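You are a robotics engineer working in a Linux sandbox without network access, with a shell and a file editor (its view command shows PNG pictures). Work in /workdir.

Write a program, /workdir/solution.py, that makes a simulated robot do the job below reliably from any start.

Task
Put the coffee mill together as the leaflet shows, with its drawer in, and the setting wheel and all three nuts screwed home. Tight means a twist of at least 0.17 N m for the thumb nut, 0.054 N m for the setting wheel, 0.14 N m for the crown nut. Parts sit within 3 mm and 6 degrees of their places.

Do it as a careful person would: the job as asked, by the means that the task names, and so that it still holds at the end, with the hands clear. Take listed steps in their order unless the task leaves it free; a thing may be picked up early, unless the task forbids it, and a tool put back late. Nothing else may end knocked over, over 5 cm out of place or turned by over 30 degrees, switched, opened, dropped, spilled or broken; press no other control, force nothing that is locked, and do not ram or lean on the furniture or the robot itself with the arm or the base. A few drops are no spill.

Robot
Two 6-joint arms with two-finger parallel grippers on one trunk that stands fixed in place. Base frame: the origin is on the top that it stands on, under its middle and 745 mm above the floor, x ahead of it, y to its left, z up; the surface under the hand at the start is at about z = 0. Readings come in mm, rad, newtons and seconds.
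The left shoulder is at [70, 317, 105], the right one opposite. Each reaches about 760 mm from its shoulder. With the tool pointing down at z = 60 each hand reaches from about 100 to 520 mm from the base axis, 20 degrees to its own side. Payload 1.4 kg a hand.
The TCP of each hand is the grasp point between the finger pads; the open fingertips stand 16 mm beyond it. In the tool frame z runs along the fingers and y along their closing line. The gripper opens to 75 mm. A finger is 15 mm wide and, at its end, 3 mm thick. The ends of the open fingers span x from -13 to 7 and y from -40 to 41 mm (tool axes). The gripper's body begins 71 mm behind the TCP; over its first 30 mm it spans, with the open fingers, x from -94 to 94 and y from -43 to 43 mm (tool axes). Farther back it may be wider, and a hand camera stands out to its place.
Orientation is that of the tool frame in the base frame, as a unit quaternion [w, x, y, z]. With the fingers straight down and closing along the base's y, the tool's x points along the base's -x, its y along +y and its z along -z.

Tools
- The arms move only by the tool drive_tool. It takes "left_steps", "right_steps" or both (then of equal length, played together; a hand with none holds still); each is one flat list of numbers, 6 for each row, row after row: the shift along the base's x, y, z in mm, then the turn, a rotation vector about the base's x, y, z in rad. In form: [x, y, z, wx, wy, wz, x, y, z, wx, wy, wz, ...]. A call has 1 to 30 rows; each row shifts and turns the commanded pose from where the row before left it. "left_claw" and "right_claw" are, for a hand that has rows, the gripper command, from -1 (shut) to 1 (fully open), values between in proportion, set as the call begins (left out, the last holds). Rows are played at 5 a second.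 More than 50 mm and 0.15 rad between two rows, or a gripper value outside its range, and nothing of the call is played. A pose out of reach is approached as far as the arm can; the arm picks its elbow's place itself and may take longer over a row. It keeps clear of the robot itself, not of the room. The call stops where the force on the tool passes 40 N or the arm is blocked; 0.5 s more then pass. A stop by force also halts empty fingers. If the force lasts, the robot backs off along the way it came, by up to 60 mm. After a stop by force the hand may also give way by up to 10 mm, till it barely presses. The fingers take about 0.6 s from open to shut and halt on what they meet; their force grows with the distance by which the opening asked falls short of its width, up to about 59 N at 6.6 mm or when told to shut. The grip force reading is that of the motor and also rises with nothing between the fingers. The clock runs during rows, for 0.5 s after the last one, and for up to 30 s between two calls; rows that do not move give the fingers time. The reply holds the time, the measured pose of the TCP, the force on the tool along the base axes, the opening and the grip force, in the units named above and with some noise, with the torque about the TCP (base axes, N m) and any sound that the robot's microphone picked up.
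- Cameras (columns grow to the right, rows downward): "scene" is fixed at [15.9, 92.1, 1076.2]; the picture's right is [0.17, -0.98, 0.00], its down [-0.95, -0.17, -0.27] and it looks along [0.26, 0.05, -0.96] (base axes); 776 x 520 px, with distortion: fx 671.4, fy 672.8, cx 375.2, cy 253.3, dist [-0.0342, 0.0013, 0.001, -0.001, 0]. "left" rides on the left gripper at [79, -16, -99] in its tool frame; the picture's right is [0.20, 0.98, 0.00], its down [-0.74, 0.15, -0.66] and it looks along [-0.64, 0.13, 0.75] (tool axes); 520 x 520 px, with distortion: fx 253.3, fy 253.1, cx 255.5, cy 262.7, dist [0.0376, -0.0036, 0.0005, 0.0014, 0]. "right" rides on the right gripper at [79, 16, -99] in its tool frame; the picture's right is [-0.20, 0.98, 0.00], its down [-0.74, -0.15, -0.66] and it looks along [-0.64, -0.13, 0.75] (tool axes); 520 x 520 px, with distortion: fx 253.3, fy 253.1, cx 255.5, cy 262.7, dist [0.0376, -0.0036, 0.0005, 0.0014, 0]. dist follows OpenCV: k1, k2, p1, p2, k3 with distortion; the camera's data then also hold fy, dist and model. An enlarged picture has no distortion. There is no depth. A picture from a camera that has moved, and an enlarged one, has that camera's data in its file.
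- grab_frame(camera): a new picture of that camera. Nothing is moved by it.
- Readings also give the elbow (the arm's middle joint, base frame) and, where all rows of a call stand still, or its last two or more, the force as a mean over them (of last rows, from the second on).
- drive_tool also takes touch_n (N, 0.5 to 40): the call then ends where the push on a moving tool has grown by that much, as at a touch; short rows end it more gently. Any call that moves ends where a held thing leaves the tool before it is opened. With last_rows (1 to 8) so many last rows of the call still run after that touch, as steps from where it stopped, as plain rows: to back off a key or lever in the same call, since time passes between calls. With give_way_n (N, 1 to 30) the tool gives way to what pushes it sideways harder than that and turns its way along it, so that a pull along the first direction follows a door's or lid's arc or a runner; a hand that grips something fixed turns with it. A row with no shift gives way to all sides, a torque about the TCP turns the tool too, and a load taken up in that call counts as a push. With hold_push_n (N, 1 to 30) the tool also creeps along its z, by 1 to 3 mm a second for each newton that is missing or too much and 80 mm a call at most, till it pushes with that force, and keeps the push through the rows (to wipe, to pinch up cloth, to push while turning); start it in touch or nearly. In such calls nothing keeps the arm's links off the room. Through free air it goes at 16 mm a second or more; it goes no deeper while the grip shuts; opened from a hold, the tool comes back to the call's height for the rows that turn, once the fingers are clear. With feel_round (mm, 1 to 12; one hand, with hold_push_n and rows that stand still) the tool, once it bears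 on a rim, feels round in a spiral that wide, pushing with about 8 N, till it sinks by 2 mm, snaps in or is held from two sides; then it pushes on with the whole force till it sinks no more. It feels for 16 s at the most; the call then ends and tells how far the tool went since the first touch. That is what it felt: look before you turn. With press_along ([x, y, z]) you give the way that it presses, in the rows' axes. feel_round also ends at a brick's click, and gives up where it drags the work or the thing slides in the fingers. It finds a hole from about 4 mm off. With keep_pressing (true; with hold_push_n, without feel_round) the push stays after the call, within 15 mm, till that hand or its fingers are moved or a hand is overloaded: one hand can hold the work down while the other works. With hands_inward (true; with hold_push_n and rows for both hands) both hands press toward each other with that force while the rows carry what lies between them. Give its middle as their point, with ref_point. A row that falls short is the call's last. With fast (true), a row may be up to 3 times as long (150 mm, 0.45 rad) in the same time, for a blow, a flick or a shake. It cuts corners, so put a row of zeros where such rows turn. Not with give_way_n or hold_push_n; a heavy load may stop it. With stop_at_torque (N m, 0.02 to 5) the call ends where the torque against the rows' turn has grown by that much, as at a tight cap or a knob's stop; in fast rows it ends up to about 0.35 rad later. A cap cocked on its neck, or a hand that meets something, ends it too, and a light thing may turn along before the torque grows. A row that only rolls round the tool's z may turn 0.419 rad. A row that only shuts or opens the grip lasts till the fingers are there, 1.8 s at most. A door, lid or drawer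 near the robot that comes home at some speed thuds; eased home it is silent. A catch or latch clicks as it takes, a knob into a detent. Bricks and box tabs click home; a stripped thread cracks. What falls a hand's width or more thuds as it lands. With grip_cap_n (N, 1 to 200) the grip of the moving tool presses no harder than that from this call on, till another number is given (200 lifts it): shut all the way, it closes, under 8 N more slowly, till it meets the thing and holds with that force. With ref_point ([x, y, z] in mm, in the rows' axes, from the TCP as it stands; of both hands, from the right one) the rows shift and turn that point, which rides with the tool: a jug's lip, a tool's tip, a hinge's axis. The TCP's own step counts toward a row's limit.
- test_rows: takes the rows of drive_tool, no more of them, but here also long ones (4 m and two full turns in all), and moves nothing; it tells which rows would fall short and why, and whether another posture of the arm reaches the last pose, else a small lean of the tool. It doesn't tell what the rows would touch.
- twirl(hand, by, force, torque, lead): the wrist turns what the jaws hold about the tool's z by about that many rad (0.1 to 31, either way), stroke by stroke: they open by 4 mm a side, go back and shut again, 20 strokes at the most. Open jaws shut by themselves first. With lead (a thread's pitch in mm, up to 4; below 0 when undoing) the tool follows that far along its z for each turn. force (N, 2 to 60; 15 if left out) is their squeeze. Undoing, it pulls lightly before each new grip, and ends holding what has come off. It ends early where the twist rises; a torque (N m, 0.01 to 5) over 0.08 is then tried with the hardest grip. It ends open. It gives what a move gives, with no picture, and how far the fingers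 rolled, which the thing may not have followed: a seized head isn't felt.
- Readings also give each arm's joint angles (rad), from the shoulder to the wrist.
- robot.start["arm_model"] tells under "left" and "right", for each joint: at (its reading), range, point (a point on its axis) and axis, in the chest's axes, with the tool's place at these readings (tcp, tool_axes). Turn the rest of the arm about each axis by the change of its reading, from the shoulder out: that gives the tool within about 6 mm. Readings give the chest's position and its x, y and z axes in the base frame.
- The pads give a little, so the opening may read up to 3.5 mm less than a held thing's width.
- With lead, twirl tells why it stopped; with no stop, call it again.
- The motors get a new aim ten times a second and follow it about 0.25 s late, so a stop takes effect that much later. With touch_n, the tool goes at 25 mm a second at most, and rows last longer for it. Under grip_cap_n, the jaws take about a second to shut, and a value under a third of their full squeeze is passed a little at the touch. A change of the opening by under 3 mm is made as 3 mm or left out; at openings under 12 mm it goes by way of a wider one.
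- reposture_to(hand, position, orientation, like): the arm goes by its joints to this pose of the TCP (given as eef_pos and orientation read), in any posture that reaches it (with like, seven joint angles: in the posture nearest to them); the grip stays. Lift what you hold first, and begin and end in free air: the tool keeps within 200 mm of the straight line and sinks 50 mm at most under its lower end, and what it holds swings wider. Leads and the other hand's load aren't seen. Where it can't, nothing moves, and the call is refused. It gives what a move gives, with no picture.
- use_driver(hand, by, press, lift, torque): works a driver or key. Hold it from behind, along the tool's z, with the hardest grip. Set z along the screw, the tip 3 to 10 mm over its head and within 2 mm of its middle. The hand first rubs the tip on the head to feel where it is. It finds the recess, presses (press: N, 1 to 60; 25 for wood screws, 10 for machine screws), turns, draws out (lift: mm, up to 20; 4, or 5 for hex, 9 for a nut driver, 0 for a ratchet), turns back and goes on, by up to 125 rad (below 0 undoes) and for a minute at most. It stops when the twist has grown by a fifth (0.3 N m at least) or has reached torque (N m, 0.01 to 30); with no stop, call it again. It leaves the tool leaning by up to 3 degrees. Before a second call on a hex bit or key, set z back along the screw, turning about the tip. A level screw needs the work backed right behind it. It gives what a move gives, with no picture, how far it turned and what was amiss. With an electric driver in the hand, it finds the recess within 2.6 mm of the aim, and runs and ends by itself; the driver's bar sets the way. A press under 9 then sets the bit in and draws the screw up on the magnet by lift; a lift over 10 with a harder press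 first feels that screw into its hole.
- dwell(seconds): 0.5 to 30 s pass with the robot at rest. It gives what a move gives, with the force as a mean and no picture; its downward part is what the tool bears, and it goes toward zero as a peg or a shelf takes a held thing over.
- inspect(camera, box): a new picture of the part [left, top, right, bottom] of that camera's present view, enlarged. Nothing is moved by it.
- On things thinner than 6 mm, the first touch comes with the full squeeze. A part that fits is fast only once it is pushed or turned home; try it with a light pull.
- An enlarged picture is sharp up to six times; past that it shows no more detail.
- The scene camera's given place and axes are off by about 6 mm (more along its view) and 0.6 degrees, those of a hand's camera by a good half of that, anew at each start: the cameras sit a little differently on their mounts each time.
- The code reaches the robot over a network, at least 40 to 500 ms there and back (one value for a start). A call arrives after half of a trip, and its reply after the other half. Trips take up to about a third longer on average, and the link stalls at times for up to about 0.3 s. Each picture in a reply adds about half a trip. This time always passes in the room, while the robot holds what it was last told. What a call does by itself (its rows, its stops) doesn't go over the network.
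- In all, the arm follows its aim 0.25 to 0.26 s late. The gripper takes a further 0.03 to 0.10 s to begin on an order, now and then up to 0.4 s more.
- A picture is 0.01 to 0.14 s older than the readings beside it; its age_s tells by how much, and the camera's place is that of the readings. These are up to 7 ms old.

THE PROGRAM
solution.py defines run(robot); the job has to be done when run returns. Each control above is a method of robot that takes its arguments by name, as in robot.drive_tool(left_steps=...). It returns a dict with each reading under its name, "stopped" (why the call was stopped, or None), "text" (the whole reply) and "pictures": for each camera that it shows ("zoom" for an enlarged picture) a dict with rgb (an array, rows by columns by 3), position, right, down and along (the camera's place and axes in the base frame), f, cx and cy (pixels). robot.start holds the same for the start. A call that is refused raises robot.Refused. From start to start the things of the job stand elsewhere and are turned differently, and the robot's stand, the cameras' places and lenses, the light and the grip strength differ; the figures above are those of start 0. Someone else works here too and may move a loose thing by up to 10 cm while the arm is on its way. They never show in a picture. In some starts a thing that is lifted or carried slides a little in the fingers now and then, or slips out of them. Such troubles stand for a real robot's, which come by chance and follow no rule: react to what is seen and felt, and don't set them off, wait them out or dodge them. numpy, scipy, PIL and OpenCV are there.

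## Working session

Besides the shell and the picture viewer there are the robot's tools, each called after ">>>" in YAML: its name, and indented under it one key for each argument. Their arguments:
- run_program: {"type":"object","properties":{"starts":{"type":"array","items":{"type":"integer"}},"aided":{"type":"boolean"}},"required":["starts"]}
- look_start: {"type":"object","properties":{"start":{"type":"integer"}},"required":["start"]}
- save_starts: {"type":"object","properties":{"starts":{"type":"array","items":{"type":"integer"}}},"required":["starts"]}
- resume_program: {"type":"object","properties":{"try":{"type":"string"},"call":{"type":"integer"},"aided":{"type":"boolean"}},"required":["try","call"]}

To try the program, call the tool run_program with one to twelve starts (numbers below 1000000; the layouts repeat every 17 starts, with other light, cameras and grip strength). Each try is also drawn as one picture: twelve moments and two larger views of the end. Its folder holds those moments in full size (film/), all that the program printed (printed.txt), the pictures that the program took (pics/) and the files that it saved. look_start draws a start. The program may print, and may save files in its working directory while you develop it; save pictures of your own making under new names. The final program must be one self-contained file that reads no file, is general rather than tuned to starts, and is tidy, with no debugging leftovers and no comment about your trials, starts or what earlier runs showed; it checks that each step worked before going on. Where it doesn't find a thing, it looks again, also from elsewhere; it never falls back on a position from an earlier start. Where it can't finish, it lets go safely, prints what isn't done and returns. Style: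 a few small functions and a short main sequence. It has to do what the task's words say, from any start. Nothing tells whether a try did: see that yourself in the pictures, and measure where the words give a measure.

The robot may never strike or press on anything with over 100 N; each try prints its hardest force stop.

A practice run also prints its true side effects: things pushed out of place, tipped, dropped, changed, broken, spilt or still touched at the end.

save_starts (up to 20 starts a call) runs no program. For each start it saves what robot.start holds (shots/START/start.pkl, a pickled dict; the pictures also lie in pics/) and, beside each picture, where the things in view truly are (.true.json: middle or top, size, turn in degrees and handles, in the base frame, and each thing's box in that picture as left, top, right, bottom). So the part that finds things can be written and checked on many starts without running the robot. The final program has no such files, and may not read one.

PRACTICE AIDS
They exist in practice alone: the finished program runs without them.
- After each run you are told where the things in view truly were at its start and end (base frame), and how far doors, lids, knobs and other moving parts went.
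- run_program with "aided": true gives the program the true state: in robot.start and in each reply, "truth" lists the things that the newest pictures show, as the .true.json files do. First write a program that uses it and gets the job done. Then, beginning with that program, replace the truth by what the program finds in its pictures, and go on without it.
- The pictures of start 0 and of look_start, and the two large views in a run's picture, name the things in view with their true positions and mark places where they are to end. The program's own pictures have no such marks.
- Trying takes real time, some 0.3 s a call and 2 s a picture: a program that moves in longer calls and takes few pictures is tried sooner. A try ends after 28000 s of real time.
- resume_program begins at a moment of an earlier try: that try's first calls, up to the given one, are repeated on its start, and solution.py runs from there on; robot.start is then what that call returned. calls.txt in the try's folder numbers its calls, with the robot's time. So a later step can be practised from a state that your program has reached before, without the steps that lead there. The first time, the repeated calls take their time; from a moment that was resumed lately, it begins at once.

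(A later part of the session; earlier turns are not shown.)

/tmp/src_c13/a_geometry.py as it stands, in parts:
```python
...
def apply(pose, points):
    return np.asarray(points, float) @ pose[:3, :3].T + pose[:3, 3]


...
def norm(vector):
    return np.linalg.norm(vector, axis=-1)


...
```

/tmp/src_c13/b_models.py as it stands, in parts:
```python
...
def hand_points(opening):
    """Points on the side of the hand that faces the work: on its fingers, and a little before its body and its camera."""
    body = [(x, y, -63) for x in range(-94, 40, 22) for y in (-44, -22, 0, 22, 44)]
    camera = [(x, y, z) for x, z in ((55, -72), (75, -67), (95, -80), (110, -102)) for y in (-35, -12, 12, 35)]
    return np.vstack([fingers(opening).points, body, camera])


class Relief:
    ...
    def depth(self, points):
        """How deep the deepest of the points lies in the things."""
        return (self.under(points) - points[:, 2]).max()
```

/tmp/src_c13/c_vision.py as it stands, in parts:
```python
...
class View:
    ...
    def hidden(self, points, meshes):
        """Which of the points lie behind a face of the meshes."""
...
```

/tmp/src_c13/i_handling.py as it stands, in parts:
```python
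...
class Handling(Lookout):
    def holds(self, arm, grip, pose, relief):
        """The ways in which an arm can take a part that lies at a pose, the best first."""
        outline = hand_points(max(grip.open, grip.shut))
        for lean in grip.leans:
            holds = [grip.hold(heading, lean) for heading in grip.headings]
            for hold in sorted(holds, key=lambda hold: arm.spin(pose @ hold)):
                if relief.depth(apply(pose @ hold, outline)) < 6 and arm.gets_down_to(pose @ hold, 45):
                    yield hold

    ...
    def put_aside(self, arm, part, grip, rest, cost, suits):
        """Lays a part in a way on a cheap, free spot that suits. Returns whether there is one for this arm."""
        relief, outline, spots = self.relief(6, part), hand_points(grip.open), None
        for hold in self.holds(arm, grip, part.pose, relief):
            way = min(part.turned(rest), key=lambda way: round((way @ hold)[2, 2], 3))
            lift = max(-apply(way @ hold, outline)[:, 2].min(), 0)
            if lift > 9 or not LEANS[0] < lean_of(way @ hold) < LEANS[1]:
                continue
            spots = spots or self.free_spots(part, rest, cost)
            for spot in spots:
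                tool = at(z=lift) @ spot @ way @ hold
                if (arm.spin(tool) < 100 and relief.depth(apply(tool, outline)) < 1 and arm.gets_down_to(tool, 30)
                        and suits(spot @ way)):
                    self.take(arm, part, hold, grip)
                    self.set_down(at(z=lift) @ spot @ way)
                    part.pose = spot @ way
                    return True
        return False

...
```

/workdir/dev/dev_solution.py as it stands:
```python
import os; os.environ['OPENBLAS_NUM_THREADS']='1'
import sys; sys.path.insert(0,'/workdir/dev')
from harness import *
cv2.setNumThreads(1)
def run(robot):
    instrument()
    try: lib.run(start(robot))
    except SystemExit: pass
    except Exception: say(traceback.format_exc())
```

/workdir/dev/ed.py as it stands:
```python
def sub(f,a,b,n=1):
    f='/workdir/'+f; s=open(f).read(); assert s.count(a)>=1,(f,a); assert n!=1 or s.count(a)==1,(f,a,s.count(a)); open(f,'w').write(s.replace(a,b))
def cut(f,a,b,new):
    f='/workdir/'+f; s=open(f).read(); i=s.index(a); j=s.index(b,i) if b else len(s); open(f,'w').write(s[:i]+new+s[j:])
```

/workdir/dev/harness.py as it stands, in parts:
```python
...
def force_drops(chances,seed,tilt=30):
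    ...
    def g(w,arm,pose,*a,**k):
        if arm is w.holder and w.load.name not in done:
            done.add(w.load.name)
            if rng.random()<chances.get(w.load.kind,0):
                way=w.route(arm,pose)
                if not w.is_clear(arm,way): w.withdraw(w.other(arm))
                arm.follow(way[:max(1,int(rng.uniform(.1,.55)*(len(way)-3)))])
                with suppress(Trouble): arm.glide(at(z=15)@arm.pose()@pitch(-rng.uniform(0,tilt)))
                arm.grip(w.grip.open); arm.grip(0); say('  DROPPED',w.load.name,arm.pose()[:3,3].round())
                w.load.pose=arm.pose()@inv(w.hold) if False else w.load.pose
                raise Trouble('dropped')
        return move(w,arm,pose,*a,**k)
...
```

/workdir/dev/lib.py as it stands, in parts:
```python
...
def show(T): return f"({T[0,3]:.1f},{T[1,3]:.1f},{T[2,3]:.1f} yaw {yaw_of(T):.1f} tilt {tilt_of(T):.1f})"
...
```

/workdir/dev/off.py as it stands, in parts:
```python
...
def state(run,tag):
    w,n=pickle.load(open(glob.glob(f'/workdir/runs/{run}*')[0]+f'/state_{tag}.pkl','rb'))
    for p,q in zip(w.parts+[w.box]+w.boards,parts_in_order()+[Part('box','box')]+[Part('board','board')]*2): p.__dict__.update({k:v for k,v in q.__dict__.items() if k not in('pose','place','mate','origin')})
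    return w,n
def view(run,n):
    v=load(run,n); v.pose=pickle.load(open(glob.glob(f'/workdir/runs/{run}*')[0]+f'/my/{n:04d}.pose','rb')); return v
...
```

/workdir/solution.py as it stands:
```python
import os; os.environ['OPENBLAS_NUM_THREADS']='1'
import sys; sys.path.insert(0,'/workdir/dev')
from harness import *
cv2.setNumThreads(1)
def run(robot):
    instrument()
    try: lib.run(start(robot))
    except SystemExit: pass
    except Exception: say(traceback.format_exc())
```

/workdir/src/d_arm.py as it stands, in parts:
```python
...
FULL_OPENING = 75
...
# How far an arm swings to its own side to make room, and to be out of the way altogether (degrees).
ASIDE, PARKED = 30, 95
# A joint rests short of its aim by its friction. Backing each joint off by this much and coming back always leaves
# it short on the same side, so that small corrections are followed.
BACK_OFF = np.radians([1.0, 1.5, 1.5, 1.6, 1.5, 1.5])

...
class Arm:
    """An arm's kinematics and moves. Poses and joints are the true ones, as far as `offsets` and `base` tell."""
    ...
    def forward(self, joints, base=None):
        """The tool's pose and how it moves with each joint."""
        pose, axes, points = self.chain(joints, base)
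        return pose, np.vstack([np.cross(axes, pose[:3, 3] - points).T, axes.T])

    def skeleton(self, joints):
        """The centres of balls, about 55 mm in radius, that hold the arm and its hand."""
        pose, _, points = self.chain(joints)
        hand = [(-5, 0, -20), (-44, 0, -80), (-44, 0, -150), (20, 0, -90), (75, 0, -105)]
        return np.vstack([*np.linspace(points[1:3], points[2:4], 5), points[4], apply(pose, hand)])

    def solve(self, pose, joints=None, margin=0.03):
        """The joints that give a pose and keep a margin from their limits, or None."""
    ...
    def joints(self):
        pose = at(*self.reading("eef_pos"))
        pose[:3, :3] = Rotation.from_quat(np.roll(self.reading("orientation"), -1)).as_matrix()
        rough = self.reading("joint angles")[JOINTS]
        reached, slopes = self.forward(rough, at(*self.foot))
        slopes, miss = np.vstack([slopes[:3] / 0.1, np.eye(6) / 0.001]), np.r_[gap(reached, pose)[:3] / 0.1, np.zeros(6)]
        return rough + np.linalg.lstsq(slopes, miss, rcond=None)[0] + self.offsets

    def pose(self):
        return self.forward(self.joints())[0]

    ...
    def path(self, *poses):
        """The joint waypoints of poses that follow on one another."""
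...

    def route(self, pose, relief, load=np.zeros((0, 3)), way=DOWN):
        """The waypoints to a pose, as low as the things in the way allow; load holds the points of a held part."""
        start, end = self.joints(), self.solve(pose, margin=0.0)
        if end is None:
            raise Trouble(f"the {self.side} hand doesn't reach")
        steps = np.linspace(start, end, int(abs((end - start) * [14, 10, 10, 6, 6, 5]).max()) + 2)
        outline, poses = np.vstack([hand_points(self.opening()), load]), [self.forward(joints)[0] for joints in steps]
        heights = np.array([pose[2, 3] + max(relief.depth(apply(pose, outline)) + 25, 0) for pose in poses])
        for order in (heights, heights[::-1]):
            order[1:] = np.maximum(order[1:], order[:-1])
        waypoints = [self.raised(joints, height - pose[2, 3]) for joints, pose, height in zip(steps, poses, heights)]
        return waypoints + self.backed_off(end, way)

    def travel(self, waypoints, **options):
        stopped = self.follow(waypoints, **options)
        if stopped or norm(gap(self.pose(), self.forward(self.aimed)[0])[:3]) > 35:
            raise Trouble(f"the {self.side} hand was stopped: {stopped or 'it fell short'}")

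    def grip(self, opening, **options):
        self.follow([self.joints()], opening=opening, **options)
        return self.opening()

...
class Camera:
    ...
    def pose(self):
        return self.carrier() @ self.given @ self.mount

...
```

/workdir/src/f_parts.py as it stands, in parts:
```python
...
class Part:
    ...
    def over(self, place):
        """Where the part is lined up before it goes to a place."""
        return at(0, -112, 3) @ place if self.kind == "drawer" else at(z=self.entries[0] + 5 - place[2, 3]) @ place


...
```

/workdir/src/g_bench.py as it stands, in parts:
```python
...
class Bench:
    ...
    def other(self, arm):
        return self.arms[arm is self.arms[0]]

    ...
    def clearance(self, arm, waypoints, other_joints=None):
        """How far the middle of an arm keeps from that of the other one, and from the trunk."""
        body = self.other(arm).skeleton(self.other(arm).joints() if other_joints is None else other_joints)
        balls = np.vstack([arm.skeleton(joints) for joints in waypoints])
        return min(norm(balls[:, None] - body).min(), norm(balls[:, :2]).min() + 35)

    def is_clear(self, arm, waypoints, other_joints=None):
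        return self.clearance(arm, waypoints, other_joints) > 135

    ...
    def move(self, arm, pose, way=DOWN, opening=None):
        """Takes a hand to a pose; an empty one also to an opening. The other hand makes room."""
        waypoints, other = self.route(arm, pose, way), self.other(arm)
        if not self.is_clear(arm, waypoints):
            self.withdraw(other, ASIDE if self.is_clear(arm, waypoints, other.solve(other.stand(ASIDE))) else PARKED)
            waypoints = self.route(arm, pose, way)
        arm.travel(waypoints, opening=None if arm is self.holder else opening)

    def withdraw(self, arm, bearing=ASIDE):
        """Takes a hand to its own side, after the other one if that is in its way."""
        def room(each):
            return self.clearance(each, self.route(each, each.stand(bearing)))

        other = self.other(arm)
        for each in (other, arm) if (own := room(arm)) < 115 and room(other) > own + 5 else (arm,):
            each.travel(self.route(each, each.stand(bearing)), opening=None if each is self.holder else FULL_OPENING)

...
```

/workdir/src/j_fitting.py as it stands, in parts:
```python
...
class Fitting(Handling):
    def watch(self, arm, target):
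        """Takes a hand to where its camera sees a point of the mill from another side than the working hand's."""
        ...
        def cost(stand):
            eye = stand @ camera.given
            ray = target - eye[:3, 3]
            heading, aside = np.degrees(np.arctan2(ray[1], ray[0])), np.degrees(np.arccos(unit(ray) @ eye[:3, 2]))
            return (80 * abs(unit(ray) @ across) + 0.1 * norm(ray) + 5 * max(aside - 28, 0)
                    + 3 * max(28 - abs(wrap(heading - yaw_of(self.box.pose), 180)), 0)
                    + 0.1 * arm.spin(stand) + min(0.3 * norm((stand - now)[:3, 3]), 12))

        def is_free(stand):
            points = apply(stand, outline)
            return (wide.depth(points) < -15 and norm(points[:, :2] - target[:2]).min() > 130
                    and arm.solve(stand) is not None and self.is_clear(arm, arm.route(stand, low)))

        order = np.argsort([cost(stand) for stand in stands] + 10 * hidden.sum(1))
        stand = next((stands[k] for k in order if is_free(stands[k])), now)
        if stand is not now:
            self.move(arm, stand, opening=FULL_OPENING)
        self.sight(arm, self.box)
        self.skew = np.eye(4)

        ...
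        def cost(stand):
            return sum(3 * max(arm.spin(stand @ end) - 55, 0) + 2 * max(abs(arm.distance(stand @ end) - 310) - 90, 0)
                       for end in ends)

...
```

View /workdir/v/out.png

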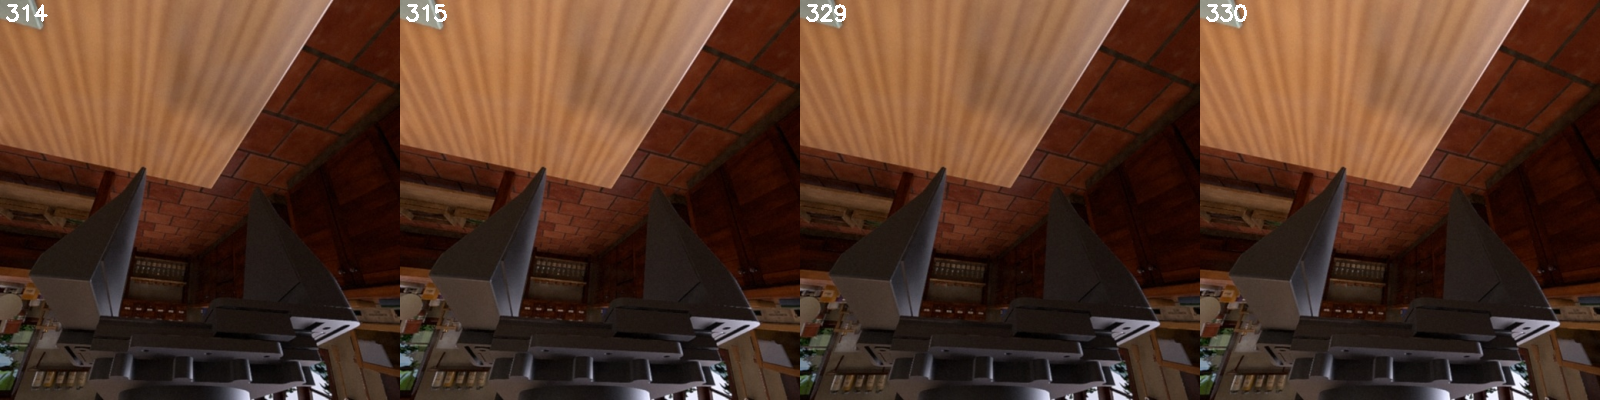

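```bash
cd /workdir && cat > /tmp/t9.py <<'EOF'
import sys; sys.path.insert(0,'/workdir/dev')
from off import *
w,n=state('058_start179','spindle'); v=view('058_start179',314); w.link.readings.update(v.p['read'])
L,R=w.arms; part=w.parts[4]
print([(a.side,show(a.pose())) for a in w.arms])
print('trunk',[norm(a.skeleton(a.joints())[:,:2]).min().round() for a in w.arms], 'clear now',w.clearance(L,[L.joints()]))
w.holder,w.load=R,part; part.pose=at(225,102,173)
orig=w.is_clear; N=[]
def ic(arm,way,*a):
    c=w.clearance(arm,way,*a); N.append(c); return orig(arm,way,*a)
w.is_clear=ic; w.move=lambda arm,p,**k: print('move',show(p)); w.sight=lambda *a:None
import time; t=time.time(); w.watch(L,part.over(part.home)[:3,3]); print(len(N),np.sort(N)[::-1][:10].round(),time.time()-t)
EOF
python3 /tmp/t9.py; grep -h withdraw runs/058_*/fits.txt | awk '{print $3,$4}' | sort | uniq -c
```

```text
[('left', '(39.1,540.2,173.8 yaw 93.3 tilt 159.7)'), ('right', '(186.2,102.6,205.0 yaw -29.7 tilt 150.5)')]
trunk [np.float64(258.0), np.float64(98.0)] clear now 130.69816571441314
705 [132. 132. 132. 132. 132. 132. 132. 132. 132. 132.] 15.853861093521118
      9 left 
     28 left 30
     82 left 95
     24 right 
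     84 right 30
     64 right 95
```

```bash
cd /workdir && cat > /tmp/e5.py <<'EOF'
import sys; sys.path.insert(0,'/workdir/dev')
from ed import *
cut('src/g_bench.py','    def is_clear(self','    def route(self','')
sub('src/g_bench.py','''        if not self.is_clear(arm, waypoints):
            self.withdraw(other, ASIDE if self.is_clear(arm, waypoints, other.solve(other.stand(ASIDE))) else PARKED)
''','''        if self.clearance(arm, waypoints) < ROOM:
            aside, parked = (self.clearance(arm, waypoints, other.solve(other.stand(swing))) for swing in (ASIDE, PARKED))
            self.withdraw(other, PARKED if aside < min(parked - 5, ROOM) else ASIDE)
''')
sub('src/g_bench.py','(own := room(arm)) < 115 and','(own := room(arm)) < TIGHT and')
sub('src/d_arm.py','''ASIDE, PARKED = 30, 95
''','''ASIDE, PARKED = 30, 95
# How far the middles of the arms are to keep from each other, and the least that will do.
ROOM, TIGHT = 135, 113
''')
sub('src/j_fitting.py','''        def is_free(stand):
            points = apply(stand, outline)
            return (wide.depth(points) < -15 and norm(points[:, :2] - target[:2]).min() > 130
                    and arm.solve(stand) is not None and self.is_clear(arm, arm.route(stand, low)))

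        order = np.argsort([cost(stand) for stand in stands] + 10 * hidden.sum(1))
        stand = next((stands[k] for k in order if is_free(stands[k])), now)
        if stand is not now:
            self.move(arm, stand, opening=FULL_OPENING)
''','''        def is_free(stand):
            points = apply(stand, outline)
            return (wide.depth(points) < -15 and norm(points[:, :2] - target[:2]).min() > 130
                    and arm.solve(stand) is not None and self.clearance(arm, arm.route(stand, low)) > room)

        room = np.clip(self.clearance(arm, [arm.joints()]) - 10, TIGHT, ROOM)
        order = np.argsort([cost(stand) for stand in stands] + 10 * hidden.sum(1))
        stand = next((stands[k] for k in order if is_free(stands[k])), now)
        if stand is not now:
            arm.travel(arm.route(stand, low), opening=FULL_OPENING)
''')
sub('src/i_handling.py','''    def holds(self, arm, grip, pose, relief):
        """The ways in which an arm can take a part that lies at a pose, the best first."""
        outline = hand_points(max(grip.open, grip.shut))
        for lean in grip.leans:
''','''    def holds(self, arm, grip, pose, relief, more_leans=()):
        """The ways in which an arm can take a part that lies at a pose, the best first."""
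        outline = hand_points(max(grip.open, grip.shut))
        for lean in (*grip.leans, *more_leans):
''')
sub('src/i_handling.py','for hold in self.holds(arm, grip, part.pose, relief):\n            way =','for hold in self.holds(arm, grip, part.pose, relief, (5, 35, -5, -15, -25)):\n            way =')
sub('dev/harness.py','if not w.is_clear(arm,way):','if w.clearance(arm,way)<ROOM:')
EOF
python3 /tmp/e5.py; grep -n is_clear src/*.py; sed -i '/orig=w.is_clear/,$d' /tmp/t9.py; cat >> /tmp/t9.py <<'EOF'
Arm.travel=lambda arm,way,**k: print('travel',show(arm.forward(way[-1])[0]),w.clearance(arm,way)); w.sight=lambda *a:None
import time; t=time.time(); w.watch(L,part.over(part.home)[:3,3]); print(time.time()-t)
EOF
python3 /tmp/t9.py; cat /tmp/t4.py; python3 dev/log.py 058 crown | grep -E "^#|sits|tighten|TROUBLE|knob" | cut -c1-170
```

```text
[('left', '(39.1,540.2,173.8 yaw 93.3 tilt 159.7)'), ('right', '(186.2,102.6,205.0 yaw -29.7 tilt 150.5)')]
trunk [np.float64(258.0), np.float64(98.0)] clear now 130.69816571441314
travel (280.0,300.2,190.0 yaw -60.0 tilt 150.0) 130.79692683550059
0.3239924907684326
import sys,time; sys.path.insert(0,'/workdir/dev')
from off import *
rng=np.random.default_rng(int(sys.argv[2]))
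PREV={'burr ring':'burr_seat','spindle':'burr_ring','hopper':'spindle','first pillar':'hopper','first thumb nut':'bridge','thrust washer':'second_thumb_nut','setting wheel':'thrust_washer','crank':'setting_wheel','crown nut':'crank'}
def lean(T): return round(np.degrees(np.arcsin(T[:3,2]@at(yaw=heading_of(T))[:3,0])))
for name,tag in PREV.items():
    w,n=state(f'051_start{sys.argv[1]}',tag); p=next(p for p in w.parts if p.name==name); first=p.pose
    b=min(w.boards,key=lambda b:norm(b.pose[:2,3]-first[:2,3])); first=at(*first[:3,3],yaw_of(b.pose)) if p.symmetry==ROUND else first
    log=[]
    def take(arm,part,hold,grip): w.hold=hold; w.a=arm; log.append(f'{arm.side[0]} take[l{lean(part.pose@hold)} s{arm.spin(part.pose@hold):.0f} r{arm.distance(part.pose@hold):.0f}]')
    def set_down(spot): log.append(f'put[({spot[0,3]:.0f},{spot[1,3]:.0f},{spot[2,3]:.0f}) t{tilt_of(spot):.0f} l{lean(spot@w.hold)} s{w.a.spin(spot@w.hold):.0f}]')
    w.take,w.set_down=take,set_down
    for rest in [None]+p.rests[1:]*2:
        if rest is None: p.pose=first
        else:
            R=w.relief(5,p)
            while True:
                T=at(*(first[:2,3]*.6+w.box.pose[:2,3]*.4+rng.uniform(-110,110,2)),0,rng.uniform(0,360))@rest; u=R.under(apply(T,p.mesh.points))
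                if u.max()<12 and u.max()==u.min(): break
            p.pose=at(z=u.max())@T
        log.clear(); t=time.time(); s=show(p.pose)
        try: pl=w.fetch(p); T=w.box.pose@pl@w.hold; log.append(f'mill[l{lean(T)} s{w.a.spin(T):.0f}]')
        except Trouble as e: log.append('FAIL '+str(e))
        print(name[-6:],s,*log,f'{time.time()-t:.0f}s',flush=True)
##### 058_start170
[1230] knob 22.8
[1242] tighten False 151.0 [65] [-112]
[1255] tighten True 151.2 [45] [-113]
[1262] sits True [ -0.2 1.5 -3.2 0. 0. -27.5] [([-0.2, 0.5, 151.5], 45, 0)]
[1262] TROUBLE the crown nut doesn't sit right ['attach'] [([238, 88, 160], -46, 0, [152, 169])]
[1356] knob 22.8
[1366] tighten True 151.2 [47] [-101]
[1374] sits True [ -0.7 -0. 0.6 0. 0. -28.6] [([-0.2, 0.5, 151.5], 48, 0)]
##### 058_start171
[1135] knob 22.7
[1144] tighten True 151.2 [-69] [104]
[1152] sits True [ -0. -0.4 0.5 0. 0. 123.1] [([0.8, 0.5, 151.5], -69, 0)]
##### 058_start175
[1110] knob 22.8
[1125] tighten True 151.0 [16] [-121]
[1133] sits True [ -0.7 0.8 0. 0. 0. -60.2] [([1.6, 1.4, 151.5], 16, 0)]
##### 058_start176
[1116] knob 22.7
[1131] tighten True 151.0 [25] [-115]
[1139] sits True [ -1.4 -0.2 0.2 0. 0. -59.1] [([0.7, 0.5, 151.5], 25, 0)]
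##### 058_start178
[1175] knob 22.7
[1185] tighten True 151.2 [61] [-112]
[1192] sits True [ -0.3 1.5 -2.1 -0. -0. -92.2] [([0.9, -0.5, 151.5], 61, 0)]
[1192] TROUBLE the crown nut doesn't sit right ['attach'] [([215, 96, 160], -30, 0, [152, 169])]
[1224] knob 22.7
[1241] tighten False 151.1 [1] [-112]
[1251] tighten True 151.1 [-8] [-113]
[1258] sits True [ -0.2 1.3 -1.6 -0. -0. -92.2] [([-0.2, 0.5, 151.5], -7, 0)]
##### 058_start179
##### 058_start181
##### 058_start183
[1130] knob 22.7
[1138] tighten True 151.2 [-65] [106]
[1146] sits True [ -1.1 -0.4 0.1 0. 0. 123.2] [([1, 0.5, 151.5], -64, 0)]
##### 058_start184
[1066] knob 22.8
[1077] tighten True 151.1 [18] [-36]
[1084] sits True [ -0.8 0.3 0. -0. -0. -115.7] [([0.5, -0.5, 151.5], 18, 0)]
##### 058_start185
[987] TROUBLE the crown nut has slipped ['attach', 'fetch', 'pass_on', 'put_aside', 'take', 'check_hold', 'held'] [([305, -229, 17], -83, 0, [8, 25])]
[1185] knob 22.8
[1196] tighten True 151.2 [50] [-121]
[1204] sits True [ -0.2 1.5 -2.2 0. 0. -85.1] [([0.7, 0.5, 151.5], 50, 0)]
[1204] TROUBLE the crown nut doesn't sit right ['attach'] [([238, 106, 160], -29, 0, [152, 169])]
[1241] knob 22.8
[1258] tighten True 151.1 [-19] [-121]
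[1266] sits True [ -1.5 -0.1 0. 0. 0. -85.2] [([0.7, 0.5, 151.5], -19, 0)]
##### 058_start186
[1142] knob 22.9
[1153] tighten True 151.1 [19] [-127]
[1160] sits True [ -0.8 -0.6 1.4 -0. -0. -118.2] [([-0.7, -0.3, 151.5], 19, 0)]
```

```bash
cd /workdir && ls && wc -l src/*.py && cat build.sh && cat /tmp/t4.py
```

```text
build.sh
dev
k1.py
lay.py
mont.py
old
pics
runs
shots
solution.py
src
start0
tab.py
v
   174 src/a_geometry.py
    96 src/b_models.py
   254 src/c_vision.py
   289 src/d_arm.py
    59 src/e_calibration.py
   145 src/f_parts.py
    99 src/g_bench.py
   197 src/h_lookout.py
   157 src/i_handling.py
   301 src/j_fitting.py
   148 src/k_screwing.py
   175 src/l_workshop.py
    16 src/m_main.py
  2110 total
#!/bin/sh
# build.sh final|dev: writes solution.py
cd /workdir
if [ "$1" = final ]; then cat src/*.py > solution.py; else cp dev/dev_solution.py solution.py; fi
import sys,time; sys.path.insert(0,'/workdir/dev')
from off import *
rng=np.random.default_rng(int(sys.argv[2]))
PREV={'burr ring':'burr_seat','spindle':'burr_ring','hopper':'spindle','first pillar':'hopper','first thumb nut':'bridge','thrust washer':'second_thumb_nut','setting wheel':'thrust_washer','crank':'setting_wheel','crown nut':'crank'}
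def lean(T): return round(np.degrees(np.arcsin(T[:3,2]@at(yaw=heading_of(T))[:3,0])))
for name,tag in PREV.items():
    w,n=state(f'051_start{sys.argv[1]}',tag); p=next(p for p in w.parts if p.name==name); first=p.pose
    b=min(w.boards,key=lambda b:norm(b.pose[:2,3]-first[:2,3])); first=at(*first[:3,3],yaw_of(b.pose)) if p.symmetry==ROUND else first
    log=[]
    def take(arm,part,hold,grip): w.hold=hold; w.a=arm; log.append(f'{arm.side[0]} take[l{lean(part.pose@hold)} s{arm.spin(part.pose@hold):.0f} r{arm.distance(part.pose@hold):.0f}]')
    def set_down(spot): log.append(f'put[({spot[0,3]:.0f},{spot[1,3]:.0f},{spot[2,3]:.0f}) t{tilt_of(spot):.0f} l{lean(spot@w.hold)} s{w.a.spin(spot@w.hold):.0f}]')
    w.take,w.set_down=take,set_down
    for rest in [None]+p.rests[1:]*2:
        if rest is None: p.pose=first
        else:
            R=w.relief(5,p)
            while True:
                T=at(*(first[:2,3]*.6+w.box.pose[:2,3]*.4+rng.uniform(-110,110,2)),0,rng.uniform(0,360))@rest; u=R.under(apply(T,p.mesh.points))
                if u.max()<12 and u.max()==u.min(): break
            p.pose=at(z=u.max())@T
        log.clear(); t=time.time(); s=show(p.pose)
        try: pl=w.fetch(p); T=w.box.pose@pl@w.hold; log.append(f'mill[l{lean(T)} s{w.a.spin(T):.0f}]')
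        except Trouble as e: log.append('FAIL '+str(e))
        print(name[-6:],s,*log,f'{time.time()-t:.0f}s',flush=True)
```

```bash
cd /workdir && cat src/l_workshop.py src/m_main.py
```

```text
# ---------------------------------------------------------------- one part after the other

class Workshop(Screwing):
    def draw_near(self):
        """Stands the box where one arm can work over it with upright fingers, and the other one reaches it."""
        def cost(stand):
            near, far = sorted(self.arms, key=lambda arm: arm.distance(stand))
            slant = wrap(yaw_of(stand) - near.bearing(stand))
            return (4 * max(abs(near.distance(stand) - 255) - 15, 0) + 0.5 * far.distance(stand)
                    + 2 * min(abs(slant + 35), abs(slant - 45), 60) + 10 * max(abs(wrap(slant, 180)) - 48, 0)
                    + 2 * max(abs(wrap(yaw_of(stand) - far.bearing(stand), 180)) - 50, 0))

        self.move_box(cost, lambda stand: norm(stand[:2, 3]) > 235)

    def places(self, arm, part, hold, relief):
        """The part's places in the box's frame that the arm reaches with a hold, the best first."""
        if abs(lean_of(hold)) > (66 if part.kind == "spindle" else 38):
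            return
        places = [place for place in part.turned(part.home) if part.grip.keeps_lane(place @ hold)]
        for place in sorted(places, key=lambda place: arm.spin(self.box.pose @ place @ at(yaw=-40 * bool(part.thread)) @ hold)):
            over = self.box.pose @ part.over(place)
            if arm.reaches(self.box.pose @ place @ hold, at(z=max(relief.depth(over[None, :3, 3]) + 10, 0)) @ over @ hold):
                yield place

    def plan(self, arm, part, pose, relief):
        """A hold and a place with which an arm can take a part from a pose to the mill, or None."""
        return next(((hold, place) for hold in self.holds(arm, part.grip_at(pose), pose, relief)
                     for place in self.places(arm, part, hold, relief)), None)

    def pass_on(self, part, near, relief):
        """Puts a part where the arm near the mill can take it there. One that has fallen over is stood up, or is first
        laid so that it can be."""
        def is_ready(spot):
            return all(self.plan(near, part, nudge(spot, np.radians([0, 0, 0, 0, 0, yaw])), relief) for yaw in (0, -6, 6))

        def can_be_raised(spot):
            return any(LEANS[0] < lean_of(hold) < LEANS[1] for hold in self.holds(near, part.grip_at(spot), spot, relief))

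        aims = [(part.rests[part.kind == "spindle"], is_ready)] + [(rest, can_be_raised) for rest in part.rests[1:2]]
        for (rest, suits), arm in product(aims, sorted(self.arms, key=lambda arm: arm.distance(part.pose))):
            if self.put_aside(arm, part, part.grip_at(part.pose), rest,
                              lambda spot: max(abs(near.distance(spot) - 250), abs(arm.distance(spot) - 250)), suits):
                return
        raise Trouble(f"the {part.name} is out of reach")

    def fetch(self, part):
        """Takes up a part, after it has been passed on if need be. Returns the part's place."""
        near, relief = self.nearest(self.box.pose), self.relief(6, part)
        if self.holder:
            self.check_hold()
            return next(self.places(self.holder, part, self.hold, relief), part.home)
        for _ in range(4):
            for arm in (near,) if part.thread else (near, self.other(near)):
                if plan := self.plan(arm, part, part.pose, relief):
                    self.take(arm, part, plan[0], part.grip_at(part.pose))
                    return plan[1]
            self.pass_on(part, near, relief)
        raise Trouble(f"the {part.name} can't be brought to the mill")

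    def take_again(self, arm, part):
        """Grips a part that isn't home on the mill yet, and takes it on toward its place. Returns the arm."""
        if part.thread:
            self.move(arm, arm.over(self.grip_at(arm, part, 0), 25), opening=part.grip.open)
            self.watch(self.other(arm), part.place[:3, 3])
            self.regrip(arm, part)
            return arm
        place, part.pose, part.place = at(*part.home[:3, 3], yaw_of(part.place)), self.box.pose @ part.place, None
        relief = self.relief(3, part)
        arm, hold = next(((arm, hold) for arm in (arm, self.other(arm))
                          for hold in self.holds(arm, part.grip, part.pose, relief)
                          if part.grip.keeps_lane(place @ hold)), (None, None))
        if not arm:
            raise Trouble(f"the {part.name} is out of reach")
        self.grasp(arm, part, hold, part.grip)
        self.watch(self.other(arm), place[:3, 3])
        if part is self.drawer:
            self.push_in(range(5, 130, 10))
        else:
            around = apply(place, part.mesh.points)
            self.put_down(place, self.compare(around), around)
        return arm

    def attach(self, part):
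        """Takes a part from where it is to its place, and checks that it is there."""
        arm = self.nearest(self.box.pose)
        if part.place is not None and part.is_home(part.place) and not part.thread:
            return
        if part.place is not None:
            arm = self.take_again(arm, part)
        elif part is self.drawer:
            arm = self.slide_in()
        else:
            if part.kind == "seat" and not self.holder:
                self.draw_near()
                self.close_drawer()
            if part is self.crank and not self.holder:
                self.set_square(arm)
            place, arm = self.fetch(part), self.holder
            self.put_down(place, *self.present(place))
        if part.thread:
            self.screw_home(arm, part)
        if not self.examine(arm, part):
            part.pose, part.place = self.box.pose @ part.place, None
            raise Trouble(f"the {part.name} isn't on the mill")
        if not part.is_home(part.place):
            raise Trouble(f"the {part.name} doesn't sit right")
        if part.kind == "crown":
            self.turn_crank(arm, part, 0, 2.5)

    def back_out(self):
        """Draws the held part off the mill, the way it went on."""
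        arm, part = self.holder, self.load
        place = inv(self.box.pose) @ arm.pose() @ inv(self.hold)
        way = unit(gap(part.home, part.over(part.home))[:3])
        out = gap(place, part.over(part.home))[:3]
        if norm(np.cross(out, way)) < 25 and out @ way > -10:
            arm.shift(*self.box.pose[:3, :3] @ way * (out @ way + 12), stride=10)

    def free_hands(self):
        """Takes the hands clear of the work; one may keep a part that it holds."""
        if self.holder and self.grip.fits(self.holder.opening()):
            self.back_out()
        elif self.holder:
            lost = self.holder.pose() @ inv(self.hold)
            self.load.pose, self.holder = at(*lost[:2, 3], 0, yaw_of(lost)), None
        for arm in self.arms:
            if arm is not self.holder and arm.reading("grip_force") > 10 and arm.opening() > 3:
                arm.grip(arm.opening() + 12)
            arm.rise(40)

    def is_on_mill(self, part):
        """Looks for a part on the mill, if it was last seen there."""
        place, arm = inv(self.box.pose) @ part.pose, self.nearest(self.box.pose)
        if norm(gap(place, part.home)[:2]) > (130 if part is self.drawer else 40):
            return False
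        part.pose, part.place = None, at(*part.home[:3, 3], yaw_of(place))
        self.overlook(arm, self.box.pose @ part.home)
        self.watch(self.other(arm), part.home[:3, 3])
        if not self.examine(arm, part):
            part.pose, part.place = self.box.pose @ place, None
        return part.place is not None

    def recover(self, part, attempt):
        """Frees the hands, and looks for the mill and for a part anew. A part that won't go on is taken up anew."""
        self.free_hands()
        if self.holder and attempt % 2 == 0:
            self.set_down(part.origin)
        if self.holder:
            self.withdraw(self.holder)
        self.find([self.box], [self.box.pose])
        if part.place is None and not self.holder and not self.is_on_mill(part):
            self.find([part], [part.pose], fallen=True)

    def mount(self, part):
        """Puts a part on, and tries again where that fails."""
        losses = 0
        for attempt in range(7):
            try:
                if attempt:
                    self.recover(part, attempt)
                return self.attach(part)
            except Trouble as trouble:
                print(f"Trouble with the {part.name}: {trouble}.")
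                losses += isinstance(trouble, Lost)
                if losses > 1:
                    break
        raise Trouble(f"the {part.name} couldn't be put on")

    def let_go(self):
        """Puts a held part back and takes the hands away, as far as that can be done."""
        for step in (self.free_hands, lambda: self.holder and self.set_down(self.load.origin), self.park):
            with suppress(Trouble):
                step()


def run(robot):
    shop = Workshop(robot)
    todo = list(shop.parts)
    try:
        shop.survey()
        while todo:
            shop.mount(todo[0])
            todo.pop(0)
        todo.append(shop.drawer)
        shop.close_drawer()
        shop.park()
    except Trouble as trouble:
        shop.let_go()
        print(f"Stopped: {trouble}. Not done: {', '.join(part.name for part in todo)}.")
```

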